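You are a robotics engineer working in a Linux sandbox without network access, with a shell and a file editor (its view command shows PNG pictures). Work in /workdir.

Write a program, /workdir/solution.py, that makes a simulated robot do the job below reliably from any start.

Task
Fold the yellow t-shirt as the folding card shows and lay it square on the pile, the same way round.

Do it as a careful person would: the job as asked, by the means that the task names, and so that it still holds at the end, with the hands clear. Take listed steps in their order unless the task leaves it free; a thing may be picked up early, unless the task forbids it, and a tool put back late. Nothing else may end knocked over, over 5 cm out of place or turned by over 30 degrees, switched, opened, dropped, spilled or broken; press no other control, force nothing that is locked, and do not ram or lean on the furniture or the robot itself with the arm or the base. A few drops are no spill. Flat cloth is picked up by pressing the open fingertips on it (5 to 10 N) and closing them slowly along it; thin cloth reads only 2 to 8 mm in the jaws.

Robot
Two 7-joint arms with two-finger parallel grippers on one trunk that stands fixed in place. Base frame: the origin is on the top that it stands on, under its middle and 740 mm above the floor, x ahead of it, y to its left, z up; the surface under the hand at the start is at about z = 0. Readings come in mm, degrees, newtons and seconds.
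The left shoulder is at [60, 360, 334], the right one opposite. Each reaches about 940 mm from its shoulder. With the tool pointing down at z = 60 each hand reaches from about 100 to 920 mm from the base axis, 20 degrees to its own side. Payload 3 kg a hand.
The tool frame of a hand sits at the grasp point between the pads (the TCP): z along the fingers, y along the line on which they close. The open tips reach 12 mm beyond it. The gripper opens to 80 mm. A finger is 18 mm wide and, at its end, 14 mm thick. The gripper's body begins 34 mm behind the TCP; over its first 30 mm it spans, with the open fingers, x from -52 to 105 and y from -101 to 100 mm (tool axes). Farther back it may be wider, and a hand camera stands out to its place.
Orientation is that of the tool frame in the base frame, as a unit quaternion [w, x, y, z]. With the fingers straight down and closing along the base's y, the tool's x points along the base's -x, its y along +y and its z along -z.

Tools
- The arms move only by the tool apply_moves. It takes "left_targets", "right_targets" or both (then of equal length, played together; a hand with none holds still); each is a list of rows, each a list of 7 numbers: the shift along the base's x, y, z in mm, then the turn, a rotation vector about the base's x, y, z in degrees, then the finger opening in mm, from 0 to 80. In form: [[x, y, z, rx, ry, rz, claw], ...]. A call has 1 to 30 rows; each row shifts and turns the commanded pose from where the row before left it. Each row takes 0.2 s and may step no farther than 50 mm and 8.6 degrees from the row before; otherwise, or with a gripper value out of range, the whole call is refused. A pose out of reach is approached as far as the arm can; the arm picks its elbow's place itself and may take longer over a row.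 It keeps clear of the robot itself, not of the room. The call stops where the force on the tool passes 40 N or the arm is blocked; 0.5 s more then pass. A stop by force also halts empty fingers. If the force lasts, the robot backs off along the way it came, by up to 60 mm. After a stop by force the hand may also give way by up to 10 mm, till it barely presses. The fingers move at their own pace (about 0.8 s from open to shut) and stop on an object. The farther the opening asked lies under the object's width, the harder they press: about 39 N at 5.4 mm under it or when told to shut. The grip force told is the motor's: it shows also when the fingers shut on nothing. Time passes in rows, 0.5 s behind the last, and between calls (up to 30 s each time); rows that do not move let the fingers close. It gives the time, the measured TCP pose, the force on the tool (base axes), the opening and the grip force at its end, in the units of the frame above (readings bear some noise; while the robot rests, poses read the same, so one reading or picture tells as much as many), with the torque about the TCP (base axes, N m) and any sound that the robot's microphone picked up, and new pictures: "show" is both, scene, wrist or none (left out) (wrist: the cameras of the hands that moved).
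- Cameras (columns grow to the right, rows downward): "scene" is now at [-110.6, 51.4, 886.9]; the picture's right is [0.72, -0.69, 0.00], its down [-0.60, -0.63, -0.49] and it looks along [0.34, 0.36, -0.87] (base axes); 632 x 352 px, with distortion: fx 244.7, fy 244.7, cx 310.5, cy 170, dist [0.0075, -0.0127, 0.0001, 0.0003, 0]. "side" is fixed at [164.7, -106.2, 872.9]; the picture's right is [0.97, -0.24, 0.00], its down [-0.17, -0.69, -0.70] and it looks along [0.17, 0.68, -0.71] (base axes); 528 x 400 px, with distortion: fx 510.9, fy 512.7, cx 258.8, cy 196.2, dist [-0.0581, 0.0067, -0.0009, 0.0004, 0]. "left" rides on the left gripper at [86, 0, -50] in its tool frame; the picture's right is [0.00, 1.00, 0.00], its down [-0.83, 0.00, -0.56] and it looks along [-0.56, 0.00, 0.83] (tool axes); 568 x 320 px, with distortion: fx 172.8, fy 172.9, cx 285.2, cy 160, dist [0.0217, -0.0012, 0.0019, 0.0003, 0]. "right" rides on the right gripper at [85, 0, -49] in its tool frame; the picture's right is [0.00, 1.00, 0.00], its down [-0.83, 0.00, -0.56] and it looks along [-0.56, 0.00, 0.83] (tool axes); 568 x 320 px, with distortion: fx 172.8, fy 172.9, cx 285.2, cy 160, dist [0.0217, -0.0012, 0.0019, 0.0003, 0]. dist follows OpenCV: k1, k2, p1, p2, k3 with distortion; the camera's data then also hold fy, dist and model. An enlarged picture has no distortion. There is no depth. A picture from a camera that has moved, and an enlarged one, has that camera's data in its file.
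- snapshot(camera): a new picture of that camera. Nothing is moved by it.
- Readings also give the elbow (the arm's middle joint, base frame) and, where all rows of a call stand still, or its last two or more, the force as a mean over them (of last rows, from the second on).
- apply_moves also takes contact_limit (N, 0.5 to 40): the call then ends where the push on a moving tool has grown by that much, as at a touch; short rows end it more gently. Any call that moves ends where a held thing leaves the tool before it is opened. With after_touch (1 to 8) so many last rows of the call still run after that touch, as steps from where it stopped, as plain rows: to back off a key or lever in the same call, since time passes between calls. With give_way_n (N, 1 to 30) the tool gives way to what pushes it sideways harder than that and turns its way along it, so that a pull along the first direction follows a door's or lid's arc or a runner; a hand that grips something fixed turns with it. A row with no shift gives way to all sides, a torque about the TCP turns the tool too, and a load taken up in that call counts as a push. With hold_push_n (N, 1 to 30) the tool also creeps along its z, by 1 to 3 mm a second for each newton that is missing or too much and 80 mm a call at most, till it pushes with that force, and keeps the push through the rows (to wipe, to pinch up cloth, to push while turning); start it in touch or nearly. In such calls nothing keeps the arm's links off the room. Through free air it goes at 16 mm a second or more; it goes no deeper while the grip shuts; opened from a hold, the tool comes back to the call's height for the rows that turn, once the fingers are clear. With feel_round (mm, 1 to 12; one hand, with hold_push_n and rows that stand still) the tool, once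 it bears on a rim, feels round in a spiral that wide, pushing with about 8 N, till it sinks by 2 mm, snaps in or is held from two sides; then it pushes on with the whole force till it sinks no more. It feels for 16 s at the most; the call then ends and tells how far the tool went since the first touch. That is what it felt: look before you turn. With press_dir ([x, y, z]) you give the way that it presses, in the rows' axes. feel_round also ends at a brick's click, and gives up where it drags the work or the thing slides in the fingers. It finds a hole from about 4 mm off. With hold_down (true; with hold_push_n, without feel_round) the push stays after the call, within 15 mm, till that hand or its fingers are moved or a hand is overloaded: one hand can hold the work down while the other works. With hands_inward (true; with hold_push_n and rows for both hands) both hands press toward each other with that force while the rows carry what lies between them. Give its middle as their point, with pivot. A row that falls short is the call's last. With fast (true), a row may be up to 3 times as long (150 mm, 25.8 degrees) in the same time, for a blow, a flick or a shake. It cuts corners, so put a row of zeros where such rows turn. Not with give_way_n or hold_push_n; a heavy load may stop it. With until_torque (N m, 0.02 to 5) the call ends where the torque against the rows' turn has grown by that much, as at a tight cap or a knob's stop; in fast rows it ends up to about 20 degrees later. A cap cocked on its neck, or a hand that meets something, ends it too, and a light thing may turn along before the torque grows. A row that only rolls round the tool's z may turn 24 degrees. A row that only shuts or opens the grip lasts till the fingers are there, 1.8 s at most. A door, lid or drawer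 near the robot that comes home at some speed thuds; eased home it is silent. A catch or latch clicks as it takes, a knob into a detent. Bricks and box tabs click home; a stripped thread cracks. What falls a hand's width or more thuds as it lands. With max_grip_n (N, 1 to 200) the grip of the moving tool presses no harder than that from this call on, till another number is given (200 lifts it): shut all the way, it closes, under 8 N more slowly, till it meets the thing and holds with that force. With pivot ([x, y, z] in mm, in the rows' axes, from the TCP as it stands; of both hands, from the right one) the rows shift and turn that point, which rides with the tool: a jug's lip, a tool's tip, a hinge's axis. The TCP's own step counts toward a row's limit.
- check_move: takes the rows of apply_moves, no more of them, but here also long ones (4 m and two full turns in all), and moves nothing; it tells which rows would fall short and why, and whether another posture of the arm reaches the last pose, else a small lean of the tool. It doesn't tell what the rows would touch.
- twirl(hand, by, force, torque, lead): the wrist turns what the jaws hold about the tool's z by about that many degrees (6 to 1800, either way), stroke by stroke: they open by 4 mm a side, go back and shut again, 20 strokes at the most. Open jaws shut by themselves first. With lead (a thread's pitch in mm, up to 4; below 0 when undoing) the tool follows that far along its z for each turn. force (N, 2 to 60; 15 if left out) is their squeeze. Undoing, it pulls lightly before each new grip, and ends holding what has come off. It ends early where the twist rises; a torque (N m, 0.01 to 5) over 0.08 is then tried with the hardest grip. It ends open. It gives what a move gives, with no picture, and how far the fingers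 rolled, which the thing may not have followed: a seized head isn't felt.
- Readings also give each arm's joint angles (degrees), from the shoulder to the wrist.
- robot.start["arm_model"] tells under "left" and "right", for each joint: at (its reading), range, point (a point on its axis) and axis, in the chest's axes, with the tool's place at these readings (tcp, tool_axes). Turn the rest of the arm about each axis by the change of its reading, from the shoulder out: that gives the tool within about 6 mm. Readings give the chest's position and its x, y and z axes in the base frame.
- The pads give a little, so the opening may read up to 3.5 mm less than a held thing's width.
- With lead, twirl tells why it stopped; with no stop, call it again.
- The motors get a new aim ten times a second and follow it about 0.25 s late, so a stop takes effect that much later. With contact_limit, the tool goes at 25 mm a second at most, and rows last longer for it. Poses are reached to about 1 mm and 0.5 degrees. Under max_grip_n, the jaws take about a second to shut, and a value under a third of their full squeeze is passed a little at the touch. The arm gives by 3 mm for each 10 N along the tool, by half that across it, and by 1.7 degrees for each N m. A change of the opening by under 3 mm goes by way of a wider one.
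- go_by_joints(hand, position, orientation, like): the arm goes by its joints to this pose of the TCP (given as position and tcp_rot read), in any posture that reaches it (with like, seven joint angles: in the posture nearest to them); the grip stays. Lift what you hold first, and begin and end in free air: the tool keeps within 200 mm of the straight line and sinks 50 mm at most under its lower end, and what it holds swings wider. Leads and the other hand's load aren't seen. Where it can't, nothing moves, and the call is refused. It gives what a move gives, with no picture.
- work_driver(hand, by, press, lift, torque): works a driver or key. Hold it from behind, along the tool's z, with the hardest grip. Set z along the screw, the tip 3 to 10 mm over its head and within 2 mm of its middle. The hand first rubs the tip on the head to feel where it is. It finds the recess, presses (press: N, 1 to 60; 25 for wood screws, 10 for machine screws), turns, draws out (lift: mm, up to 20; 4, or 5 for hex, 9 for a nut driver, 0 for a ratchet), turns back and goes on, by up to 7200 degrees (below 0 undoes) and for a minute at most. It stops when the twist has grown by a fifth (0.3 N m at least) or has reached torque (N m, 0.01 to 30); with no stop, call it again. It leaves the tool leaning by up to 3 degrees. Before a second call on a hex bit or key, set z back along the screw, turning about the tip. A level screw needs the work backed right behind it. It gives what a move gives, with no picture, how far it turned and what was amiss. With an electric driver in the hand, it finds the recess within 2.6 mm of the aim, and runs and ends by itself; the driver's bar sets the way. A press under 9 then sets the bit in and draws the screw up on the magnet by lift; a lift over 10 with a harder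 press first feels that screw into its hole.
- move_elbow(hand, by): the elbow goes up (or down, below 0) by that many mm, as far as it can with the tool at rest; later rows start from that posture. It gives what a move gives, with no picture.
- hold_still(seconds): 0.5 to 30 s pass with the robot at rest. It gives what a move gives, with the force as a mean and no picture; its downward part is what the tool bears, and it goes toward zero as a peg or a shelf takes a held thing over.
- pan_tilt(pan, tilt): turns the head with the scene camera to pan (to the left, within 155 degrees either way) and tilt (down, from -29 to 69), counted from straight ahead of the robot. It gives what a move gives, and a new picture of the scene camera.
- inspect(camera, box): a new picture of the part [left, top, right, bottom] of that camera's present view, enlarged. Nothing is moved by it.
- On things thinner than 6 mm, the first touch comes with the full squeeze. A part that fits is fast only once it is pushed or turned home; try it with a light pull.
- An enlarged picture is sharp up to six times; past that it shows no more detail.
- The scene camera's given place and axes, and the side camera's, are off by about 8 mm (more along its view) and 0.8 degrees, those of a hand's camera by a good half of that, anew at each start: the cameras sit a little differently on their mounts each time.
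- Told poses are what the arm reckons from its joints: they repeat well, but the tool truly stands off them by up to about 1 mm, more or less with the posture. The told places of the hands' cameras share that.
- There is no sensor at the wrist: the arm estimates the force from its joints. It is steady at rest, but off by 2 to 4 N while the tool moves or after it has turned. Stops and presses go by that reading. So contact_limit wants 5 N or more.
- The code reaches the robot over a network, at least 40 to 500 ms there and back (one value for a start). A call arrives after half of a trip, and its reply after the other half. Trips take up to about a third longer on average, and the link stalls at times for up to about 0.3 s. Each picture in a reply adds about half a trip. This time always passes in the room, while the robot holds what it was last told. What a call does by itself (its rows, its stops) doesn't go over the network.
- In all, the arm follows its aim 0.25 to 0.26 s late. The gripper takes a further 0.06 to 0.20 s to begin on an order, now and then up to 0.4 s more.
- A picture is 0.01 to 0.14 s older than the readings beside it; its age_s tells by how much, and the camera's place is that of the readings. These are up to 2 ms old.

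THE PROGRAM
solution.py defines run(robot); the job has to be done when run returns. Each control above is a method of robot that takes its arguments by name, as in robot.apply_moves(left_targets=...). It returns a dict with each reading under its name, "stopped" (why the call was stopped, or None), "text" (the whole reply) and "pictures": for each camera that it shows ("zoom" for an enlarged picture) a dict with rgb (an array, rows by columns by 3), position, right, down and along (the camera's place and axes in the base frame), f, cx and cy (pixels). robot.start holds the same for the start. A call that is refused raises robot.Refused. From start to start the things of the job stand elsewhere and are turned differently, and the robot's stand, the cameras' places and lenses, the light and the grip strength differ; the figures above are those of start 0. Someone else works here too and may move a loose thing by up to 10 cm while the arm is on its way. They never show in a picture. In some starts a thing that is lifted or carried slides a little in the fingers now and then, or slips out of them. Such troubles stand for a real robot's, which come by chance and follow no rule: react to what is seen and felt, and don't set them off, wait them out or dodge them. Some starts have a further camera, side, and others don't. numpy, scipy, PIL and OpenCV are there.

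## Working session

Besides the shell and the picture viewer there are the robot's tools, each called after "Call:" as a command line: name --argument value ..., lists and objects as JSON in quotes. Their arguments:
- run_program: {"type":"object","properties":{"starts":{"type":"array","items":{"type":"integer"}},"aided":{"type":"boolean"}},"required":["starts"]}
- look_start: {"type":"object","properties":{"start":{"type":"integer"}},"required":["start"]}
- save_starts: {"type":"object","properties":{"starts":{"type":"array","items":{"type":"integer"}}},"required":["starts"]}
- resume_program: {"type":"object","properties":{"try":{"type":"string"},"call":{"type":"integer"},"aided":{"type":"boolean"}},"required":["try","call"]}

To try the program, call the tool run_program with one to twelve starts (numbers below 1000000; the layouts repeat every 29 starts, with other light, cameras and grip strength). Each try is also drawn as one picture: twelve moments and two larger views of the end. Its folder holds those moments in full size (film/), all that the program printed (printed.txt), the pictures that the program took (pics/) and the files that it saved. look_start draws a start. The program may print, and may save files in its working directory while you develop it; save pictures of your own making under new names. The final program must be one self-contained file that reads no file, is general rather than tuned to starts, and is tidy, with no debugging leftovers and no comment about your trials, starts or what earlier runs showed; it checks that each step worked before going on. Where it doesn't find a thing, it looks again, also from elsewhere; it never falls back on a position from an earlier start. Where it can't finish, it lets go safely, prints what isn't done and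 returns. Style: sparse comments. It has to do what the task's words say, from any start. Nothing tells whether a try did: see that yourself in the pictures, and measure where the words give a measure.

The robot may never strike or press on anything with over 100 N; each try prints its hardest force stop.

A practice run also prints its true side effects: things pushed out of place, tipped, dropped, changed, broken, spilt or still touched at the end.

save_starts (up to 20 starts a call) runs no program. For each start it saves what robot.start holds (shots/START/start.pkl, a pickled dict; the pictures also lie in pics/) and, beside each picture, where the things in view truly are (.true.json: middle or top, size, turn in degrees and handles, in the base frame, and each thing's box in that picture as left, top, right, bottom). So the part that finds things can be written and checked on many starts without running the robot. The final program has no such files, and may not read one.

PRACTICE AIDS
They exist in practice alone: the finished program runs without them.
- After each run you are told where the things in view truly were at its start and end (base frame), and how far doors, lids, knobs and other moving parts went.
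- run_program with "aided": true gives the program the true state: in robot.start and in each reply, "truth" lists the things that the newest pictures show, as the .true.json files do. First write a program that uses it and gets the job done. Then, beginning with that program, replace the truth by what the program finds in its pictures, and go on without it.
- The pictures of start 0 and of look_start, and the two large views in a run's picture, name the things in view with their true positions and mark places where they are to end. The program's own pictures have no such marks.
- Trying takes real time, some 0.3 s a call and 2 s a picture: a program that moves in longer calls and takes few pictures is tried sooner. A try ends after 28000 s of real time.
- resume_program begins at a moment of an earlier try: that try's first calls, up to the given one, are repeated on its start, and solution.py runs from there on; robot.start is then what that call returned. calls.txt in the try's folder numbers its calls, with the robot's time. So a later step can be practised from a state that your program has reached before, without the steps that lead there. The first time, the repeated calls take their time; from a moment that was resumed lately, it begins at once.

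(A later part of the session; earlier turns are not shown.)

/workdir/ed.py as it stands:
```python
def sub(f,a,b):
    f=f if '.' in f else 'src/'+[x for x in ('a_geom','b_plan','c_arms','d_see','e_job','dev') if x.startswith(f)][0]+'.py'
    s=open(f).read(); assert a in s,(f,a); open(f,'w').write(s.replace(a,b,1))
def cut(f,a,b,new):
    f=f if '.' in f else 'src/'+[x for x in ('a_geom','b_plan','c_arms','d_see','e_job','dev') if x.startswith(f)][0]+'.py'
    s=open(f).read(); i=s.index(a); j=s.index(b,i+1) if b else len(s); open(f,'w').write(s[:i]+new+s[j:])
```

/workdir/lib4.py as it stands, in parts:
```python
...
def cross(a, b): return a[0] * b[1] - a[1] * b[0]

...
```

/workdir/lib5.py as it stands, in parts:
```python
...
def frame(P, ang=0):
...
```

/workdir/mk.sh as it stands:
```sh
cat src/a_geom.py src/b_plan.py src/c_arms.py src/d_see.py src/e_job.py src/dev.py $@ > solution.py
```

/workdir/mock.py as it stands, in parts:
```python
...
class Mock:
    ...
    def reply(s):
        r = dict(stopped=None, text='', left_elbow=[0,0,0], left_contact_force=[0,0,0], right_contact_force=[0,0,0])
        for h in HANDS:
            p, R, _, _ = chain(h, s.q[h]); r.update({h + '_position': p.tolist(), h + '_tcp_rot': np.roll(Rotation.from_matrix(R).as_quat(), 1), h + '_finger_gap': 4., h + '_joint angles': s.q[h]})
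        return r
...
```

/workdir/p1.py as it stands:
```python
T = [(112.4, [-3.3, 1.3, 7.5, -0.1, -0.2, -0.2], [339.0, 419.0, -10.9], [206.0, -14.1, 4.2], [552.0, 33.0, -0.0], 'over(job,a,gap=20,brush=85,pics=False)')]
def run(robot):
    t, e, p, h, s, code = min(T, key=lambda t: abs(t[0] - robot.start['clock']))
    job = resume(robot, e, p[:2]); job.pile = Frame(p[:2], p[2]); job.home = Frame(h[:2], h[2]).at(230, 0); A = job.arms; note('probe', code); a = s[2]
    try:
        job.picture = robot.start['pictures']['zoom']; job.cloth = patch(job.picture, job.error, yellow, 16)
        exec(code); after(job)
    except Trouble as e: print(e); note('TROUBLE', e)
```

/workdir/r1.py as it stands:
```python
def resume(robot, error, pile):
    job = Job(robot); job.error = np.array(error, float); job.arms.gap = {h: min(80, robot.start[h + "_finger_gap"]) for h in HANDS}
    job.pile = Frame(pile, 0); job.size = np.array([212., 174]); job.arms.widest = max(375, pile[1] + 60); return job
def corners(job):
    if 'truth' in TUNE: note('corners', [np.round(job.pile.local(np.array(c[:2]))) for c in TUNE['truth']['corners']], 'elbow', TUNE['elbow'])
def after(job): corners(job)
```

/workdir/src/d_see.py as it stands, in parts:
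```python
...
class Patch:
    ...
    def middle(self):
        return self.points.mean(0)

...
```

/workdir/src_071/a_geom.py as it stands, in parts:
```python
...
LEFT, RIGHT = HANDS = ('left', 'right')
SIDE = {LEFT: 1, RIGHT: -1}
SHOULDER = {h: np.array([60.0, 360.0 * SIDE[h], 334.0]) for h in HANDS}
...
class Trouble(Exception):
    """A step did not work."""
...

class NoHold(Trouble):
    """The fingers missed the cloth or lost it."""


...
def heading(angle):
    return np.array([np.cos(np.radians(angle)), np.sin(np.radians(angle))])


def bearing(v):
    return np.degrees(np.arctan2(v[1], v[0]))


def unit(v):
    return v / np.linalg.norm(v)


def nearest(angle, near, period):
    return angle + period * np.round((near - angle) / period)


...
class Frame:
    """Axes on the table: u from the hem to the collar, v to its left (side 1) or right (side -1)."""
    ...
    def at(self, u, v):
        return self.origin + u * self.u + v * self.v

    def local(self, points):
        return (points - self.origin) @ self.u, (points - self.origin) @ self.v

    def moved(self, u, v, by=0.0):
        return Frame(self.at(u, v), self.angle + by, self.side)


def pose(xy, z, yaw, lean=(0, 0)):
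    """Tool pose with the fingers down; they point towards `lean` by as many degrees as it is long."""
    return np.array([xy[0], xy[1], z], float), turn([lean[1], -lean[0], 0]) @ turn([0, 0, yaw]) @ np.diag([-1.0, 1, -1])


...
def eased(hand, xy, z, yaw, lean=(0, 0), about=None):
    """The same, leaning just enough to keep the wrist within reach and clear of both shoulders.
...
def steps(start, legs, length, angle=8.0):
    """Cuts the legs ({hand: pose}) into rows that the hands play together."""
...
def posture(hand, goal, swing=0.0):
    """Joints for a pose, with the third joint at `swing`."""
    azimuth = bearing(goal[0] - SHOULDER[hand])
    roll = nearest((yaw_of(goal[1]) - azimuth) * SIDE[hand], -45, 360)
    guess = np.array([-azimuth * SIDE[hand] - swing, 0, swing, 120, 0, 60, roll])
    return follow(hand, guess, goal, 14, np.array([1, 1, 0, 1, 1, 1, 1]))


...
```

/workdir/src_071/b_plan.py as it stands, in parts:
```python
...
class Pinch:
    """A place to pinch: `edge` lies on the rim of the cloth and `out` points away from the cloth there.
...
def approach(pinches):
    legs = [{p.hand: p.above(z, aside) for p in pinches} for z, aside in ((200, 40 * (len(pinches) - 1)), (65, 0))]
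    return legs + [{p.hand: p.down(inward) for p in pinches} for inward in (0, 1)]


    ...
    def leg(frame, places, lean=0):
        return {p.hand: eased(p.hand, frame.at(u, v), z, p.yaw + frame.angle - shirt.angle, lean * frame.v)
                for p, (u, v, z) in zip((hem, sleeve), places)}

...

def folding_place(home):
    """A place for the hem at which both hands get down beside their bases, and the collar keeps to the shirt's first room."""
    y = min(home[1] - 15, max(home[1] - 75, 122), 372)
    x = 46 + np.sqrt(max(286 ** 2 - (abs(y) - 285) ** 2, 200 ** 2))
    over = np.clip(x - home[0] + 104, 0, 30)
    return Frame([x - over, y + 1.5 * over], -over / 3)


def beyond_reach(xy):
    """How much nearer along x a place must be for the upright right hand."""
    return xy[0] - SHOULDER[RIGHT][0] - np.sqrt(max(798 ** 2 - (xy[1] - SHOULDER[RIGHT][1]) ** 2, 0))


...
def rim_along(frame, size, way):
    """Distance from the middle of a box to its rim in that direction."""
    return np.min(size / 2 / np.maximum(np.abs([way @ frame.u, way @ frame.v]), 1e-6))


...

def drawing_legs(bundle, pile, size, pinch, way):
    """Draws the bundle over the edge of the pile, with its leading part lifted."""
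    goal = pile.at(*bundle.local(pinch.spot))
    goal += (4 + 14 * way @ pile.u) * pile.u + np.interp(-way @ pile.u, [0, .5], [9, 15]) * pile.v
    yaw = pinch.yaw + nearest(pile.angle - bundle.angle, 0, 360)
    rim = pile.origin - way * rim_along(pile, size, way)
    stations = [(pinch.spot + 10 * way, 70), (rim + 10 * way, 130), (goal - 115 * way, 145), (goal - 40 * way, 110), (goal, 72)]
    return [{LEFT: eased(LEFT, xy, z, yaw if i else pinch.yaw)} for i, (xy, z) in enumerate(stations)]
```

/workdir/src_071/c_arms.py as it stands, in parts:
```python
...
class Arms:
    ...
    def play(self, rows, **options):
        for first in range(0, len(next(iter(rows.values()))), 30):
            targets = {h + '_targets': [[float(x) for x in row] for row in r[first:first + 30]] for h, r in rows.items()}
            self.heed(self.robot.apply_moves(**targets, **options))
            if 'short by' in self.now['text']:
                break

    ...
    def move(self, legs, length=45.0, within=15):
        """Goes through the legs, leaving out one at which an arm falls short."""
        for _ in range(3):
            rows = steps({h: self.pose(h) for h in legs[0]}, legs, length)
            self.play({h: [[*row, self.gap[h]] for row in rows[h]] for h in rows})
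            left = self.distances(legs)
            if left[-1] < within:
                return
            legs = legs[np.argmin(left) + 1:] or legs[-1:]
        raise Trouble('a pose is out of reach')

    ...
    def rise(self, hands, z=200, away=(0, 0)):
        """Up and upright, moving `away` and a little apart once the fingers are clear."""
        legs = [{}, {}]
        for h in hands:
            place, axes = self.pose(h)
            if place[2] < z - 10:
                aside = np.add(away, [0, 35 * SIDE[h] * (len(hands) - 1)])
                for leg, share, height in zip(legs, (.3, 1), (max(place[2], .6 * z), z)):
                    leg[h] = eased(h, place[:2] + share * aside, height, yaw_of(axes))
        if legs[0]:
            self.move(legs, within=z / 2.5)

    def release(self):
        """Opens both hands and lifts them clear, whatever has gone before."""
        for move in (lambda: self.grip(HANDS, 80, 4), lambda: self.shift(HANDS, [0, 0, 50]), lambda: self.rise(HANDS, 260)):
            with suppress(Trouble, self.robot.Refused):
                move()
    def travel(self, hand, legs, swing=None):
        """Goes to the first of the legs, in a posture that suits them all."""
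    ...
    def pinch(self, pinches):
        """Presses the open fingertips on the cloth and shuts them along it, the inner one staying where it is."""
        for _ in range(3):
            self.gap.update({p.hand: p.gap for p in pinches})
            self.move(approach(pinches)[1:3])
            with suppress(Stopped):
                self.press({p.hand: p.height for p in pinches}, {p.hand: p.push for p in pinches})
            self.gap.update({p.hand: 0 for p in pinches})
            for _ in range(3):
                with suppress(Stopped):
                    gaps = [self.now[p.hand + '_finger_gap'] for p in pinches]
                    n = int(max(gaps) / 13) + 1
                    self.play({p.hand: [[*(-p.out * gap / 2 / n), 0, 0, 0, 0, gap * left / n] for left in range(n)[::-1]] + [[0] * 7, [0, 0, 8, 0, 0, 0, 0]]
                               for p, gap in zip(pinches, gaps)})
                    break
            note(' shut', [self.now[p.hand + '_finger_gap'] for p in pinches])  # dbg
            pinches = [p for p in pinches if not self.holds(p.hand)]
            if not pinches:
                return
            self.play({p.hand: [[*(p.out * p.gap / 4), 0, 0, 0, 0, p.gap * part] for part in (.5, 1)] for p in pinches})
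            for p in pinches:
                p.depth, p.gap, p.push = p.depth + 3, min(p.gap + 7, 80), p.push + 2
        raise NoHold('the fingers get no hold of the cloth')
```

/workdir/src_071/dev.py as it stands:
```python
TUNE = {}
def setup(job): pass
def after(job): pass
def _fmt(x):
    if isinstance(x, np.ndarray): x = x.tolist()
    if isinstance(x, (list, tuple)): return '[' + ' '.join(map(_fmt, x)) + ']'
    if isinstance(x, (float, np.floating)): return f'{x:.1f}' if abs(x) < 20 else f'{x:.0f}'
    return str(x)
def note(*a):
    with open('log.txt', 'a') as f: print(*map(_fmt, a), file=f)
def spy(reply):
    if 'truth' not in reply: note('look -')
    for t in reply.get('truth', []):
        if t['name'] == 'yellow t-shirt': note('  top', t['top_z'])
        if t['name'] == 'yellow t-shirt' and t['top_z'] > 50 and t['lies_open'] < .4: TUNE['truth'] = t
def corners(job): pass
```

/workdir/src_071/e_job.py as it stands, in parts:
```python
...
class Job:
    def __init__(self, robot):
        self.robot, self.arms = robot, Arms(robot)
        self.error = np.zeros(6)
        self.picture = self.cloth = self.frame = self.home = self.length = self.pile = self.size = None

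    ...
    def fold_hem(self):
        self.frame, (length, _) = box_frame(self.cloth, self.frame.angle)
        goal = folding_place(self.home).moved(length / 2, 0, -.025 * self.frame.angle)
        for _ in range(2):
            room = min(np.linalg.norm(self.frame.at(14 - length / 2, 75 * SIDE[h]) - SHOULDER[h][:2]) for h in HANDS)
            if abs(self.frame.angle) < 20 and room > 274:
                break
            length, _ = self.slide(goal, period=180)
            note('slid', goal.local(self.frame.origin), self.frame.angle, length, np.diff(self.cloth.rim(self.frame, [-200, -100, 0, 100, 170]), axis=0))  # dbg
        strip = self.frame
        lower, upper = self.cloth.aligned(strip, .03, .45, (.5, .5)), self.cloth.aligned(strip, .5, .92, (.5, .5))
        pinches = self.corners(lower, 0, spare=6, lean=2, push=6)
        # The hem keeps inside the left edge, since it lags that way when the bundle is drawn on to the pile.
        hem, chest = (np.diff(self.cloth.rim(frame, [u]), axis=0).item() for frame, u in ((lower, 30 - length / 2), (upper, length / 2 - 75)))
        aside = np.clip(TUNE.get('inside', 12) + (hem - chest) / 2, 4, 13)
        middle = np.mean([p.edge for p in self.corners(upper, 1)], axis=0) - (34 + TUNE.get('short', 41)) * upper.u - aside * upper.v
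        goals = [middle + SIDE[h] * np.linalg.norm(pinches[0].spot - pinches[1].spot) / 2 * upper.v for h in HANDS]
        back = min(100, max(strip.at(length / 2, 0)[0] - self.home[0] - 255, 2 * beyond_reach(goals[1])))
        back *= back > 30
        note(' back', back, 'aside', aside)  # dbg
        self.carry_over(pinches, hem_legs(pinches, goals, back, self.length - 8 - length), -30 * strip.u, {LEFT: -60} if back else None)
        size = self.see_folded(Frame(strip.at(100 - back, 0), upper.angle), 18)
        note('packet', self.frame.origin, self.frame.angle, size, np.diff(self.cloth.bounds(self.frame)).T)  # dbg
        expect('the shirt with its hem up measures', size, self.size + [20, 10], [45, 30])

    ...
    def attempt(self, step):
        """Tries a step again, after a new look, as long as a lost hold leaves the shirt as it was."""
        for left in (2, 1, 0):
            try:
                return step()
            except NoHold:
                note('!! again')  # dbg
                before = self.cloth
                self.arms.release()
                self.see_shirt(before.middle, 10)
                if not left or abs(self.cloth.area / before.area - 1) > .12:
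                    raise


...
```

```bash
cd /workdir && python - <<'E'
from ed import *
cut('b', "def drawing_legs", None, '''def drawing_legs(bundle, pile, size, pinch, way):
    """Draws the bundle over the edge of the pile, with its leading part lifted."""
    goal = pile.at(*bundle.local(pinch.spot)) + (1 + 14 * way @ pile.u) * pile.u + 11 * pile.v
    yaw = pinch.yaw + nearest(pile.angle - bundle.angle, 0, 360)
    rim = pile.origin - way * rim_along(pile, size, way)

    def station(xy, z):
        """A hand that has to lean swings and twists the cloth under it, which is made up for."""
        lean = np.zeros(2)
        for _ in range(3):
            place, axes = eased(LEFT, xy - .55 * lean, z, yaw - TUNE.get('K', .7) * (lean @ pile.u + 6))
            lean = np.degrees(axes[:2, 2])
        return {LEFT: (place, axes)}

    return [{LEFT: eased(LEFT, pinch.spot + 10 * way, 70, pinch.yaw)}, station(rim + 10 * way, 130),
            station(goal - 115 * way, 145), station(goal - 40 * way, 110), station(goal, 72)]
''')
sub('e', """        middle = np.mean([p.edge for p in self.corners(upper, 1)], axis=0) - (34 + TUNE.get('short', 41)) * upper.u - aside * upper.v
        goals = [middle + SIDE[h] * np.linalg.norm(pinches[0].spot - pinches[1].spot) / 2 * upper.v for h in HANDS]
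        back = min(100, max(strip.at(length / 2, 0)[0] - self.home[0] - 255, 2 * beyond_reach(goals[1])))
        back *= back > 30
""", """        start, end = (np.mean([p.edge for p in corners], axis=0) for corners in (pinches, self.corners(upper, 1)))
        back = min(100, max(strip.at(length / 2, 0)[0] - self.home[0] - 255, 2 * beyond_reach(end - 75 * upper.u - 85 * upper.v)))
        back *= back > 30
        # Drawing the shirt back also straightens it about its middle.
        straight = Frame(start, bearing(self.cloth.middle - start))
        straight = straight.moved(np.linalg.norm(end - start), 0)
        top = Frame(end + back / 100 * (straight.origin - end), upper.angle + back / 100 * (straight.angle - upper.angle))
        goals = [top.at(-75, SIDE[h] * np.linalg.norm(pinches[0].spot - pinches[1].spot) / 2 - aside) for h in HANDS]
        note(' straightened', upper.local(straight.origin)[1] - upper.local(end)[1], lower.angle, upper.angle, straight.angle)  # dbg
""")
sub('e', "Frame(strip.at(100 - back, 0), upper.angle)", "top.moved(-110 - back, 0)")
E
cat > j1.py <<'E'
def joints_log(A):
    heed = A.heed
    def h(reply):
        note('   q', reply['left_position'], reply['left_joint angles'], reply['right_position']); heed(reply)
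    A.heed = h
E
python rb.py j1.py '071_start467 ready job.frame=Frame([0,0],p[2]); job.stack()' '071_start468 ready job.frame=Frame([0,0],p[2]); job.stack()' '071_start471 slid joints_log(A); job.length=438; job.frame=Frame([0,0],0); job.cloth=patch(job.picture,job.error,yellow,15); job.fold_hem(); job.turn_over(); job.stack()' '071_start500 slid joints_log(A); job.length=438; job.frame=Frame([0,0],-5); job.fold_hem(); job.turn_over(); job.stack()'; cat p1.py | cut -c1-200
```

```text
071_start467 call 97 191.6
071_start468 call 81 171.7
071_start471 call 51 120.3
071_start500 call 52 120.5
T = [(191.6, [5.5, 3.0, -2.1, -0.2, -0.1, 0.1], [269.0, 226.0, -4.8], [203.0, -114.0, 3.9], [0, 0, 0], 'job.frame=Frame([0,0],p[2]); job.stack()'),
(171.7, [-4.4, 1.8, 3.5, 0.2, -0.3, 0.3], [287.0, 453.0, 27.0], [202.0, 84.0, 4.0], [0, 0, 0], 'job.frame=Frame([0,0],p[2]); job.stack()'),
(120.3, [-4.0, -4.4, 2.3, 0.1, 0.2, 0.3], [270.0, 838.0, 35.0], [171.0, 411.0, 3.6], [0, 0, 0], 'joints_log(A); job.length=438; job.frame=Frame([0,0],0); job.cloth=patch(job.picture,job.error,yellow,1
(120.5, [-0.5, -0.8, 3.3, -0.2, -0.2, 0.0], [270.0, 839.0, 35.0], [170.0, 412.0, 3.3], [0, 0, 0], 'joints_log(A); job.length=438; job.frame=Frame([0,0],-5); job.fold_hem(); job.turn_over(); job.stack(
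def run(robot):
    t, e, p, h, s, code = min(T, key=lambda t: abs(t[0] - robot.start['clock']))
    job = resume(robot, e, p[:2]); job.pile = Frame(p[:2], p[2]); job.home = Frame(h[:2], h[2]).at(230, 0); A = job.arms; note('probe', code); a = s[2]
    try:
        job.picture = robot.start['pictures']['zoom']; job.cloth = patch(job.picture, job.error, yellow, 16)
        exec(code); after(job)
    except Trouble as e: print(e); note('TROUBLE', e)
```

Call:
resume_program --try "071_start467" --call 97

```text
start 467: the program ran to its end; ended at 229 s after 21 calls; force stops 0; side effects: none; picture: runs/072_start467/film.png
truly, at the start (base frame, mm): yellow t-shirt middle [436.0, -99.0, 2.0], its own corners (two of the hem, then the upper outer ends) [[193.0, 50.0, 2.0], [217.0, -282.0, 2.0], [568.0, -343.0, 3.0], [533.0, 160.0, 3.0]], the middle of its top edge [639.0, -85.0, 2.0], 100% lying open; small wire guard middle [350.0, -510.0, 77.0], turned -90.0 degrees; spinner nut middle [350.0, -510.0, 61.0], turned -90.0 degrees; folding card middle [657.0, 333.0, 107.0], turned -94.0 degrees; black thumb nut middle [264.0, -424.0, 70.0], turned -90.0 degrees; cracked propeller middle [350.0, -510.0, 40.0], turned -70.0 degrees; black thumb nut middle [436.0, -596.0, 70.0], turned -90.0 degrees; exhaust fan middle [350.0, -510.0, 37.0], turned -90.0 degrees; leaflet middle [689.0, -600.0, 133.0], turned -90.0 degrees
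truly, at the end (base frame, mm): yellow t-shirt middle [266.0, 232.0, 54.0], its own corners (two of the hem, then the upper outer ends) [[367.0, 260.0, 48.0], [361.0, 211.0, 53.0], [298.0, 247.0, 46.0], [268.0, 204.0, 67.0]], the middle of its top edge [378.0, 221.0, 49.0], 26% lying open; small wire guard middle [350.0, -510.0, 77.0], turned -90.0 degrees; spinner nut middle [350.0, -510.0, 61.0], turned -90.0 degrees; black thumb nut middle [264.0, -424.0, 70.0], turned -90.0 degrees; black thumb nut middle [436.0, -596.0, 70.0], turned -90.0 degrees; folded red t-shirt middle [273.0, 223.0, 31.0], turned -96.0 degrees; cracked propeller middle [350.0, -510.0, 40.0], turned -70.0 degrees; exhaust fan middle [350.0, -510.0, 37.0], turned -90.0 degrees; folded blue t-shirt middle [283.0, 221.0, 10.0], turned -98.0 degrees
```

Call:
resume_program --try "071_start468" --call 81

```text
start 468: the program ran to its end; ended at 208 s after 20 calls; force stops 0; side effects: none; picture: runs/073_start468/film.png
truly, at the start (base frame, mm): yellow t-shirt middle [436.0, 100.0, 2.0], its own corners (two of the hem, then the upper outer ends) [[193.0, 250.0, 2.0], [217.0, -82.0, 2.0], [568.0, -143.0, 3.0], [533.0, 360.0, 3.0]], the middle of its top edge [639.0, 115.0, 2.0], 100% lying open; folding card middle [662.0, 548.0, 107.0], turned -88.0 degrees; folded red t-shirt middle [292.0, 453.0, 31.0], turned -64.0 degrees; folded blue t-shirt middle [299.0, 459.0, 10.0], turned -67.0 degrees; leaflet middle [689.0, -400.0, 133.0], turned -90.0 degrees; small wire guard middle [350.0, -310.0, 77.0], turned -90.0 degrees; cracked propeller middle [350.0, -310.0, 40.0], turned -70.0 degrees; exhaust fan middle [350.0, -310.0, 37.0], turned -90.0 degrees
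truly, at the end (base frame, mm): yellow t-shirt middle [281.0, 447.0, 53.0], its own corners (two of the hem, then the upper outer ends) [[337.0, 518.0, 51.0], [378.0, 452.0, 48.0], [304.0, 477.0, 63.0], [322.0, 427.0, 48.0]], the middle of its top edge [383.0, 488.0, 43.0], 29% lying open; black thumb nut middle [436.0, -396.0, 70.0], turned -90.0 degrees; small wire guard middle [350.0, -310.0, 77.0], turned -90.0 degrees; spinner nut middle [350.0, -310.0, 61.0], turned -90.0 degrees; folded red t-shirt middle [292.0, 453.0, 31.0], turned -64.0 degrees; cracked propeller middle [350.0, -310.0, 40.0], turned -70.0 degrees; exhaust fan middle [350.0, -310.0, 37.0], turned -90.0 degrees; folded blue t-shirt middle [299.0, 459.0, 10.0], turned -67.0 degrees; black thumb nut middle [264.0, -224.0, 70.0], turned -90.0 degrees; scrap tray middle [472.0, -550.0, 13.0], turned -90.0 degrees; new propeller middle [270.0, -535.0, 13.0], turned -93.0 degrees; leaflet middle [689.0, -400.0, 133.0], turned -90.0 degrees
```

Call:
resume_program --try "071_start471" --call 51

```text
start 471: the program ran to its end; ended at 264 s after 63 calls; force stops 0; side effects: none; picture: runs/074_start471/film.png
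truly, at the start (base frame, mm): yellow t-shirt middle [402.0, 426.0, 2.0], its own corners (two of the hem, then the upper outer ends) [[161.0, 578.0, 2.0], [181.0, 246.0, 2.0], [532.0, 181.0, 3.0], [501.0, 684.0, 3.0]], the middle of its top edge [604.0, 438.0, 2.0], 100% lying open; leaflet middle [639.0, -50.0, 133.0], turned -90.0 degrees; black thumb nut middle [386.0, -46.0, 70.0], turned -90.0 degrees; small wire guard middle [300.0, 40.0, 77.0], turned -90.0 degrees; cracked propeller middle [300.0, 40.0, 40.0], turned -70.0 degrees; exhaust fan middle [300.0, 40.0, 37.0], turned -90.0 degrees; scrap tray middle [422.0, -200.0, 13.0], turned -90.0 degrees; folded red t-shirt middle [273.0, 839.0, 31.0], turned -56.0 degrees; folded blue t-shirt middle [278.0, 844.0, 10.0], turned -59.0 degrees
truly, at the end (base frame, mm): yellow t-shirt middle [265.0, 836.0, 53.0], its own corners (two of the hem, then the upper outer ends) [[309.0, 946.0, 64.0], [351.0, 865.0, 58.0], [303.0, 858.0, 59.0], [287.0, 805.0, 47.0]], the middle of its top edge [339.0, 899.0, 50.0], 28% lying open; folded red t-shirt middle [273.0, 839.0, 31.0], turned -56.0 degrees; folded blue t-shirt middle [278.0, 844.0, 10.0], turned -59.0 degrees; worm shaft middle [340.0, -640.0, 19.0], turned -90.0 degrees; folding card middle [630.0, 899.0, 107.0], turned -90.0 degrees; shaft rest middle [340.0, -640.0, 11.0], turned -90.0 degrees
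```

Call:
resume_program --try "071_start500" --call 52

```text
start 500: the program ran to its end; ended at 132 s after 6 calls; force stops 0; side effects: child tee is still touched; picture: runs/075_start500/film.png
truly, at the start (base frame, mm): yellow t-shirt middle [402.0, 425.0, 2.0], its own corners (two of the hem, then the upper outer ends) [[161.0, 578.0, 2.0], [181.0, 245.0, 2.0], [532.0, 180.0, 3.0], [502.0, 684.0, 3.0]], the middle of its top edge [605.0, 437.0, 2.0], 100% lying open; leaflet middle [639.0, -50.0, 133.0], turned -90.0 degrees; black thumb nut middle [386.0, -46.0, 70.0], turned -90.0 degrees; small wire guard middle [300.0, 40.0, 77.0], turned -90.0 degrees; folded red t-shirt middle [274.0, 839.0, 31.0], turned -56.0 degrees; scrap tray middle [422.0, -200.0, 13.0], turned -90.0 degrees; cracked propeller middle [300.0, 40.0, 40.0], turned -70.0 degrees; exhaust fan middle [300.0, 40.0, 37.0], turned -90.0 degrees
truly, at the end (base frame, mm): yellow t-shirt middle [515.0, 368.0, 9.0], its own corners (two of the hem, then the upper outer ends) [[300.0, 383.0, 18.0], [311.0, 423.0, 8.0], [634.0, 335.0, 9.0], [598.0, 403.0, 30.0]], the middle of its top edge [707.0, 351.0, 2.0], 48% lying open; black thumb nut middle [214.0, 126.0, 70.0], turned -90.0 degrees; exhaust fan middle [300.0, 40.0, 37.0], turned -90.0 degrees; cracked propeller middle [300.0, 40.0, 40.0], turned -70.0 degrees; spinner nut middle [300.0, 40.0, 61.0], turned -90.0 degrees; small wire guard middle [300.0, 40.0, 77.0], turned -90.0 degrees; folded red t-shirt middle [274.0, 839.0, 31.0], turned -56.0 degrees; black thumb nut middle [386.0, -46.0, 70.0], turned -90.0 degrees; folded blue t-shirt middle [279.0, 844.0, 10.0], turned -59.0 degrees
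a pose is out of reach
```

```bash
cd /workdir; for d in $(ls -d runs/07[2-5]*); do echo "== $d"; grep -v '^look\|probe' $d/log.txt | cut -c1-220 | awk '/^   q/{n++; if(n>9) next} {print}' | head -30; done
```

```text
== runs/072_start467
pile [269 226] -4.9 [213 175]
 shut [7.8]
after [4.4 6.3] 0.0 [216 182] [[-103 112] [-86 99]]
== runs/073_start468
pile [287 453] 27 [213 176]
 shut [6.7]
after [-0.6 -3.8] -3.8 [220 194] [[-115 110] [-102 97]]
== runs/074_start471
 straightened -35 -9.7 7.1 -6.5
 back 100 aside 13.0
   q [337 503 200] [24 -45 -59 164 -44 58 -95] [400 -430 400]
   q [337 503 200] [24 -45 -59 164 -44 58 -95] [308 277 199]
   q [337 462 16.3] [104 -24 -146 159 -96 11.5 -48] [308 317 16.7]
   q [337 462 15.8] [101 -25 -143 159 -97 13.0 -49] [308 317 16.1]
   q [337 462 15.6] [97 -27 -140 159 -97 15.0 -49] [308 317 16.0]
   q [356 460 22] [97 -27 -137 158 -90 15.9 -54] [328 313 22]
 shut [5.1 3.9]
   q [530 432 50] [114 -37 -130 134 -43 36 -81] [507 286 51]
   q [530 432 50] [114 -37 -130 134 -43 36 -81] [507 286 51]
   q [562 427 45] [119 -41 -132 127 -42 39 -82] [542 280 45]
packet [487 366] -8.0 [225 190] [[225 193]]
 shut [8.2 9.0]
!! [right hand out of reach, approached as far as the arm can: row 6 (row 6: the arm would meet the robot's body; short by 3.0 mm and 1.0 degrees)] [[270 467 37] [-124 42 67 163 -53 46 -99]] [[251 323 37] [62 50 12.7 91 
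bundle [368 375] 169 [206 189] [[206 191]]
pile [270 837] 35 [212 175]
ready [-2.6 -0.4] -1.1 [212 190] [[212 192]] alpha 97
 shut [10.5]
after [2.9 2.7] 2.1 [211 190] [[-103 107] [-96 97]]
== runs/075_start500
 straightened -19.9 -10.2 -0.3 -8.7
 back 100 aside 13.0
   q [328 508 200] [22 -45 -59 164 -42 60 -98] [400 -430 400]
   q [328 508 200] [22 -45 -59 164 -42 60 -98] [301 287 200]
   q [328 467 52] [60 -49 -105 161 -78 52 -72] [303 326 40]
!! [left hand out of reach, approached as far as the arm can: row 5 (row 5: the arm would meet the robot's body; short by 12.0 mm and 3.0 degrees)] [[328 467 52] [60 -49 -105 161 -78 52 -72]] [[303 326 40] [69 54 2.3 79 
   q [328 468 51] [59 -49 -105 162 -79 51 -72] [301 326 27]
!! [left hand out of reach, approached as far as the arm can: row 1 (row 1: the arm would meet the robot's body; short by 17.0 mm and 5.0 degrees)] [[328 468 51] [59 -49 -105 162 -79 51 -72]] [[301 326 27] [69 56 1.7 79 
   q [328 468 52] [59 -49 -105 162 -79 51 -72] [302 327 23]
!! [left hand out of reach, approached as far as the arm can: row 1 (row 1: the arm would meet the robot's body; short by 18.0 mm and 5.0 degrees)] [[328 468 52] [59 -49 -105 162 -79 51 -72]] [[302 327 23] [70 56 1.3 78 
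TROUBLE a pose is out of reach
```

```bash
cd /workdir && cat > j1.py <<'E'
def joints_log(A):
    heed = A.heed
    def h(reply):
        note('   q', reply['left_position'], reply['left_joint angles'], reply['right_position']); heed(reply)
    A.heed = h
def dry(job, swings):
    A = job.arms
    def carry_over(pinches, legs, away, sw=None):
        up = lambda L: [{h: (p[0] + [0, 0, max(0, 34 - p[0][2])], p[1]) for h, p in leg.items()} for leg in L]
        for s in swings:
            A.travel(LEFT, approach(pinches) + legs, s); A.travel(RIGHT, approach(pinches) + legs)
            L = up(approach(pinches)[1:] + legs)
            rows = steps({h: A.pose(h) for h in HANDS}, L, 500, 90)
            r = job.robot.check_move(**{h + '_targets': [[*map(float, x), 80] for x in rows[h]] for h in HANDS})
            note('swing', s, A.now['left_joint angles'], 'check:', r['text'][:260].replace('\n', ' '), list(r))
            try:
                for part in (L[:1], L[1:3], L[3:4], L[4:7], L[7:]):
                    rows = steps({h: A.pose(h) for h in HANDS}, part, 45 if len(part) < 3 else 25)
                    A.play({h: [[*x, 40] for x in rows[h]] for h in HANDS}); note('    ', A.pose(LEFT)[0], A.now['left_joint angles'], A.now['left_elbow'])
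                    if 'short by' in A.now['text']: break
                A.rise(HANDS)
            except Trouble as e: note('trouble', e)
            A.travel(RIGHT, [{RIGHT: pose([400, -100], 400, 0)}])
        raise Trouble('done')
    job.carry_over = carry_over; job.fold_hem()
E
python rb.py j1.py '071_start500 slid job.length=438; job.frame=Frame([0,0],-5); dry(job,[0,-30,30,60,-60])'
```

```text
071_start500 call 52 120.5
```

Call:
resume_program --try "071_start500" --call 52

```text
start 500: the program ran to its end; ended at 189 s after 34 calls; force stops 0; side effects: none; picture: runs/076_start500/film.png
truly, at the start (base frame, mm): yellow t-shirt middle [402.0, 425.0, 2.0], its own corners (two of the hem, then the upper outer ends) [[161.0, 578.0, 2.0], [181.0, 245.0, 2.0], [532.0, 180.0, 3.0], [502.0, 684.0, 3.0]], the middle of its top edge [605.0, 437.0, 2.0], 100% lying open; leaflet middle [639.0, -50.0, 133.0], turned -90.0 degrees; black thumb nut middle [386.0, -46.0, 70.0], turned -90.0 degrees; small wire guard middle [300.0, 40.0, 77.0], turned -90.0 degrees; folded red t-shirt middle [274.0, 839.0, 31.0], turned -56.0 degrees; scrap tray middle [422.0, -200.0, 13.0], turned -90.0 degrees; cracked propeller middle [300.0, 40.0, 40.0], turned -70.0 degrees; exhaust fan middle [300.0, 40.0, 37.0], turned -90.0 degrees
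truly, at the end (base frame, mm): yellow t-shirt middle [515.0, 368.0, 9.0], its own corners (two of the hem, then the upper outer ends) [[300.0, 383.0, 18.0], [311.0, 423.0, 8.0], [634.0, 335.0, 9.0], [598.0, 403.0, 30.0]], the middle of its top edge [707.0, 351.0, 2.0], 48% lying open; black thumb nut middle [214.0, 126.0, 70.0], turned -90.0 degrees; small wire guard middle [300.0, 40.0, 77.0], turned -90.0 degrees; spinner nut middle [300.0, 40.0, 61.0], turned -90.0 degrees; cracked propeller middle [300.0, 40.0, 40.0], turned -70.0 degrees; exhaust fan middle [300.0, 40.0, 37.0], turned -90.0 degrees; black thumb nut middle [386.0, -46.0, 70.0], turned -90.0 degrees; folded red t-shirt middle [274.0, 839.0, 31.0], turned -56.0 degrees; folded blue t-shirt middle [279.0, 844.0, 10.0], turned -59.0 degrees
a pose is out of reach
```

```bash
cd /workdir; d=$(ls -d runs/07* | tail -1); grep -v '^look\|probe' $d/log.txt | cut -c1-420 | head -70
```

```text
 straightened -21 -10.2 -0.0 -8.7
 back 100 aside 13.0
swing 0 [-29 -27 -0.4 166 1.4 47 -130] check: left hand would fall short: row 2, 3 (row 2: the arm would meet the robot's body; short by 27.0 mm and 12.0 degrees; another posture of the arm reaches the last pose) [stopped text left hand would fall short pictures]
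     [327 468 66] [59 -46 -101 161 -70 52 -77] [5.9 605 543]
!! [left hand out of reach, approached as far as the arm can: row 1 (row 1: the arm would meet the robot's body; short by 12.0 mm and 5.0 degrees)] [[328 467 62] [59 -45 -102 162 -72 50 -75]] [[302 326 50] [68 53 2.8 80 -2.9 47 -7.8]]
     [328 467 62] [59 -45 -102 162 -72 50 -75] [8.1 605 544]
swing -30 [-2.8 -31 -30 166 -18.4 49 -116] check: left hand would fall short: row 2, 3 (row 2: the arm would meet the robot's body; short by 23.0 mm and 10.0 degrees; another posture of the arm reaches the last pose) [stopped text left hand would fall short pictures]
     [329 468 64] [58 -52 -101 160 -72 58 -74] [-5.0 622 518]
!! [left hand out of reach, approached as far as the arm can: row 1 (row 1: the arm would meet the robot's body; short by 8.0 mm and 4.0 degrees)] [[328 468 58] [57 -53 -103 162 -79 56 -72]] [[301 326 50] [69 53 2.0 80 -1.9 47 -8.4]]
     [328 468 58] [57 -53 -103 162 -79 56 -72] [-15.1 626 508]
swing 30 [-52 -30 26 166 18.2 49 -143] check: left hand would fall short: row 2, 3 (row 2: the arm would meet the robot's body; short by 23.0 mm and 10.0 degrees; another posture of the arm reaches the last pose) [stopped text left hand would fall short pictures]
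     [328 469 66] [59 -46 -101 161 -69 53 -76] [7.0 608 540]
!! [left hand out of reach, approached as far as the arm can: row 1 (row 1: the arm would meet the robot's body; short by 10.0 mm and 4.0 degrees)] [[328 468 60] [60 -46 -103 162 -73 50 -74]] [[301 327 49] [61 54 12.5 79 -13.5 48 -2.4]]
     [328 468 60] [60 -46 -103 162 -73 50 -74] [8.0 607 541]
!! refused right [274 211 330] [36 -23 1.4 133 0.7 71 37]
!! refused right [314 151 380] [36 -23 1.4 133 0.7 71 37]
!! [right hand out of reach, approached as far as the arm can: row 9 (row 9: joint 1 at its end (1 is at the shoulder); short by 34.0 mm and 8.0 degrees)] [[328 508 200] [-80 -44 57 164 42 60 -162]] [[299 147 344] [164 -28 -89 113 -30 70 23]]
!! [right hand out of reach, approached as far as the arm can: row 1 (row 1: joint 1 at its end (1 is at the shoulder); short by 40.0 mm and 3.0 degrees)] [[328 508 200] [-80 -44 57 164 42 60 -162]] [[299 147 344] [164 -28 -89 113 -30 70 23]]
!! [right hand out of reach, approached as far as the arm can: row 1 (row 1: joint 1 at its end (1 is at the shoulder); short by 40.0 mm and 3.0 degrees)] [[328 508 200] [-80 -44 57 164 42 60 -162]] [[299 147 344] [164 -28 -89 113 -30 70 23]]
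TROUBLE a pose is out of reach
```

```bash
cd /workdir && cat > w1.py <<'E'
exec(open('off.py').read()); exec(open('src/b_plan.py').read())
def wr(h,P):
    place,axes=P; reach = place - 207 * axes[:, 2] - SHOULDER[h]
    return np.linalg.norm(reach + 88 * unit(np.cross(np.cross([0, 0, 1], reach), axes[:, 2])))
for name,xy,a in (('471',(337,462),-9.7),('500',(328,467),-10.2),('L0',(350,455),3),('L1',(345,305),0),('L6',(340,215),0),('L3',(300,-50),0),('L2',(250,100),0)):
    u=heading(a); p=Pinch(LEFT,np.array(xy)-14*u,-u,a-90,spare=6,lean=2)
    print(name,[(round(wr(LEFT,l[LEFT])),np.round(l[LEFT][1][:2,2]*57).tolist(),round(posture(LEFT,l[LEFT],0)[3])) for l in approach([p])])
for hm in ([433,450],[400,425],[433,300],[433,200],[433,100],[433,0],[433,-100]):
    f=folding_place(np.array(hm)); print(hm,f.origin,f.angle,[np.linalg.norm(f.at(14,75*SIDE[h])-SHOULDER[h][:2]).round() for h in HANDS])
E
python w1.py
```

```text
471 [(252, [-7.0, -4.0], 167), (250, [-9.0, -4.0], 167), (231, [2.0, -0.0], 171), (246, [2.0, -0.0], 168)]
500 [(254, [-9.0, -5.0], 167), (251, [-11.0, -5.0], 167), (225, [2.0, -0.0], 172), (240, [2.0, -0.0], 169)]
L0 [(253, [-6.0, -2.0], 167), (252, [-7.0, -3.0], 167), (239, [2.0, 0.0], 169), (256, [2.0, 0.0], 166)]
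L1 [(254, [-10.0, 2.0], 167), (252, [-12.0, 3.0], 167), (226, [2.0, 0.0], 172), (243, [2.0, 0.0], 169)]
L6 [(255, [-4.0, 2.0], 167), (256, [-6.0, 3.0], 166), (249, [2.0, 0.0], 168), (265, [2.0, 0.0], 165)]
L3 [(390, [2.0, 0.0], 142), (389, [2.0, 0.0], 142), (400, [2.0, 0.0], 140), (409, [2.0, 0.0], 138)]
L2 [(254, [-2.0, 2.0], 167), (256, [-3.0, 3.0], 166), (256, [2.0, 0.0], 166), (267, [2.0, 0.0], 163)]
[433, 450] [318. 372.] -0.0 [np.float64(286.0), np.float64(711.0)]
[400, 425] [296. 393.] -9.505236237723713 [np.float64(282.0), np.float64(717.0)]
[433, 300] [326. 225.] -0.0 [np.float64(286.0), np.float64(582.0)]
[433, 200] [283. 125.] -0.0 [np.float64(286.0), np.float64(474.0)]
[433, 100] [250.  85.] -0.0 [np.float64(286.0), np.float64(423.0)]
[433, 0] [246. -15.] -0.0 [np.float64(361.0), np.float64(336.0)]
[433, -100] [ 276. -115.] -0.0 [np.float64(461.0), np.float64(286.0)]
```

```bash
cd /workdir && python - <<'E'
from ed import *
sub('a', '''class NoHold(Trouble):
    """The fingers missed the cloth or lost it."""
''', '''class OutOfReach(Trouble):
    """An arm fell short of its pose."""


class NoHold(Trouble):
    """The fingers missed the cloth or lost it."""
''')
sub('c', "raise Trouble('a pose is out of reach')", "raise OutOfReach('a pose is out of reach')")
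sub('c', """        if legs[0]:
            self.move(legs, within=z / 2.5)
""", """        try:
            if legs[0]:
                self.move(legs, within=z / 2.5)
        except OutOfReach:
            for h in legs[1]:
                self.travel(h, legs[1:])
""")
sub('c', """            self.move(approach(pinches)[1:3])
""", """            try:
                self.move(approach(pinches)[1:3])
            except OutOfReach:
                raise NoHold('an arm does not get down to the cloth') from None
""")
cut('b', "def folding_place", "def beyond_reach", '''def folding_place(home, more):
    """A place for the hem at which both hands get down beside their bases, and how far from them they are there."""
    y = min(home[1] - 15, max(home[1] - 75, 122), 372)
    room = np.interp(y, [125, 225], [286, 294]) + more
    x = 46 + np.sqrt(max(room ** 2 - (abs(y) - 285) ** 2, 200 ** 2))
    over = np.clip(x - home[0] + 96 - more, 0, 30)
    return Frame([x - over, y + 1.7 * over], -over / 3), room


''')
sub('e', """        goal = folding_place(self.home).moved(length / 2, 0, -.025 * self.frame.angle)
""", """        goal, needed = folding_place(self.home, 14 * self.setbacks)
        goal = goal.moved(length / 2, 0, -.025 * self.frame.angle)
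""")
sub('e', "room > 274:", "room > needed - 12:")
sub('e', "        self.error = np.zeros(6)\n", "        self.error, self.setbacks = np.zeros(6), 0\n")
sub('e', "        for left in (2, 1, 0):\n", "        for self.setbacks in range(3):\n")
sub('e', "if not left or abs(", "if self.setbacks == 2 or abs(")
E
sed -i 's/f=folding_place(np.array(hm))/f,_=folding_place(np.array(hm),0)/' w1.py; python w1.py | tail -7; sh mk.sh r1.py; (echo 7 0 1 6 | xargs -n1 -P2 python mock.py)
```

```text
[433, 450] [327. 372.] -0.0 [np.float64(294.0), np.float64(715.0)]
[400, 425] [304. 399.] -9.574868849272056 [np.float64(292.0), np.float64(725.0)]
[433, 300] [334. 225.] -0.0 [np.float64(294.0), np.float64(586.0)]
[433, 200] [283. 125.] -0.0 [np.float64(286.0), np.float64(474.0)]
[433, 100] [250.  85.] -0.0 [np.float64(286.0), np.float64(423.0)]
[433, 0] [246. -15.] -0.0 [np.float64(361.0), np.float64(336.0)]
[433, -100] [ 276. -115.] -0.0 [np.float64(461.0), np.float64(286.0)]
7 [-50. 450.] a 132 back 100 {'turnr': 9, 'stackl': 9} flip rfan=11 | side rjointJ=-36 rleaf=8 rjoint=-36 | hemS clothfront=2 | hem arms=-7 rleaf=3 rbase=13 | turn rbase=7
0 [  0. 450.] a 132 back 100 {'turnr': 9, 'stackl': 9} side rjointJ=-9 rjoint=-9 | hem rleaf=12 | turn rbase=-2 | stackS ljoint=10
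1 [  0. 300.] a 106 back 70 {'stackl': 9} flip arms=8 | side lleaf=0 rfan=2 | turn rleaf=11
6 [  0. 200.] a 130 back 0 {'stackl': 9} flip rpole=14 | side lleaf=6 | hem arms=9 lfront=-1 rleaf=6 rfront=-1 | turn lfrontJ=9 rleaf=-2 lfront=9
```

```bash
cd /workdir && cp -r src src_077
```

```text
(no output)
```

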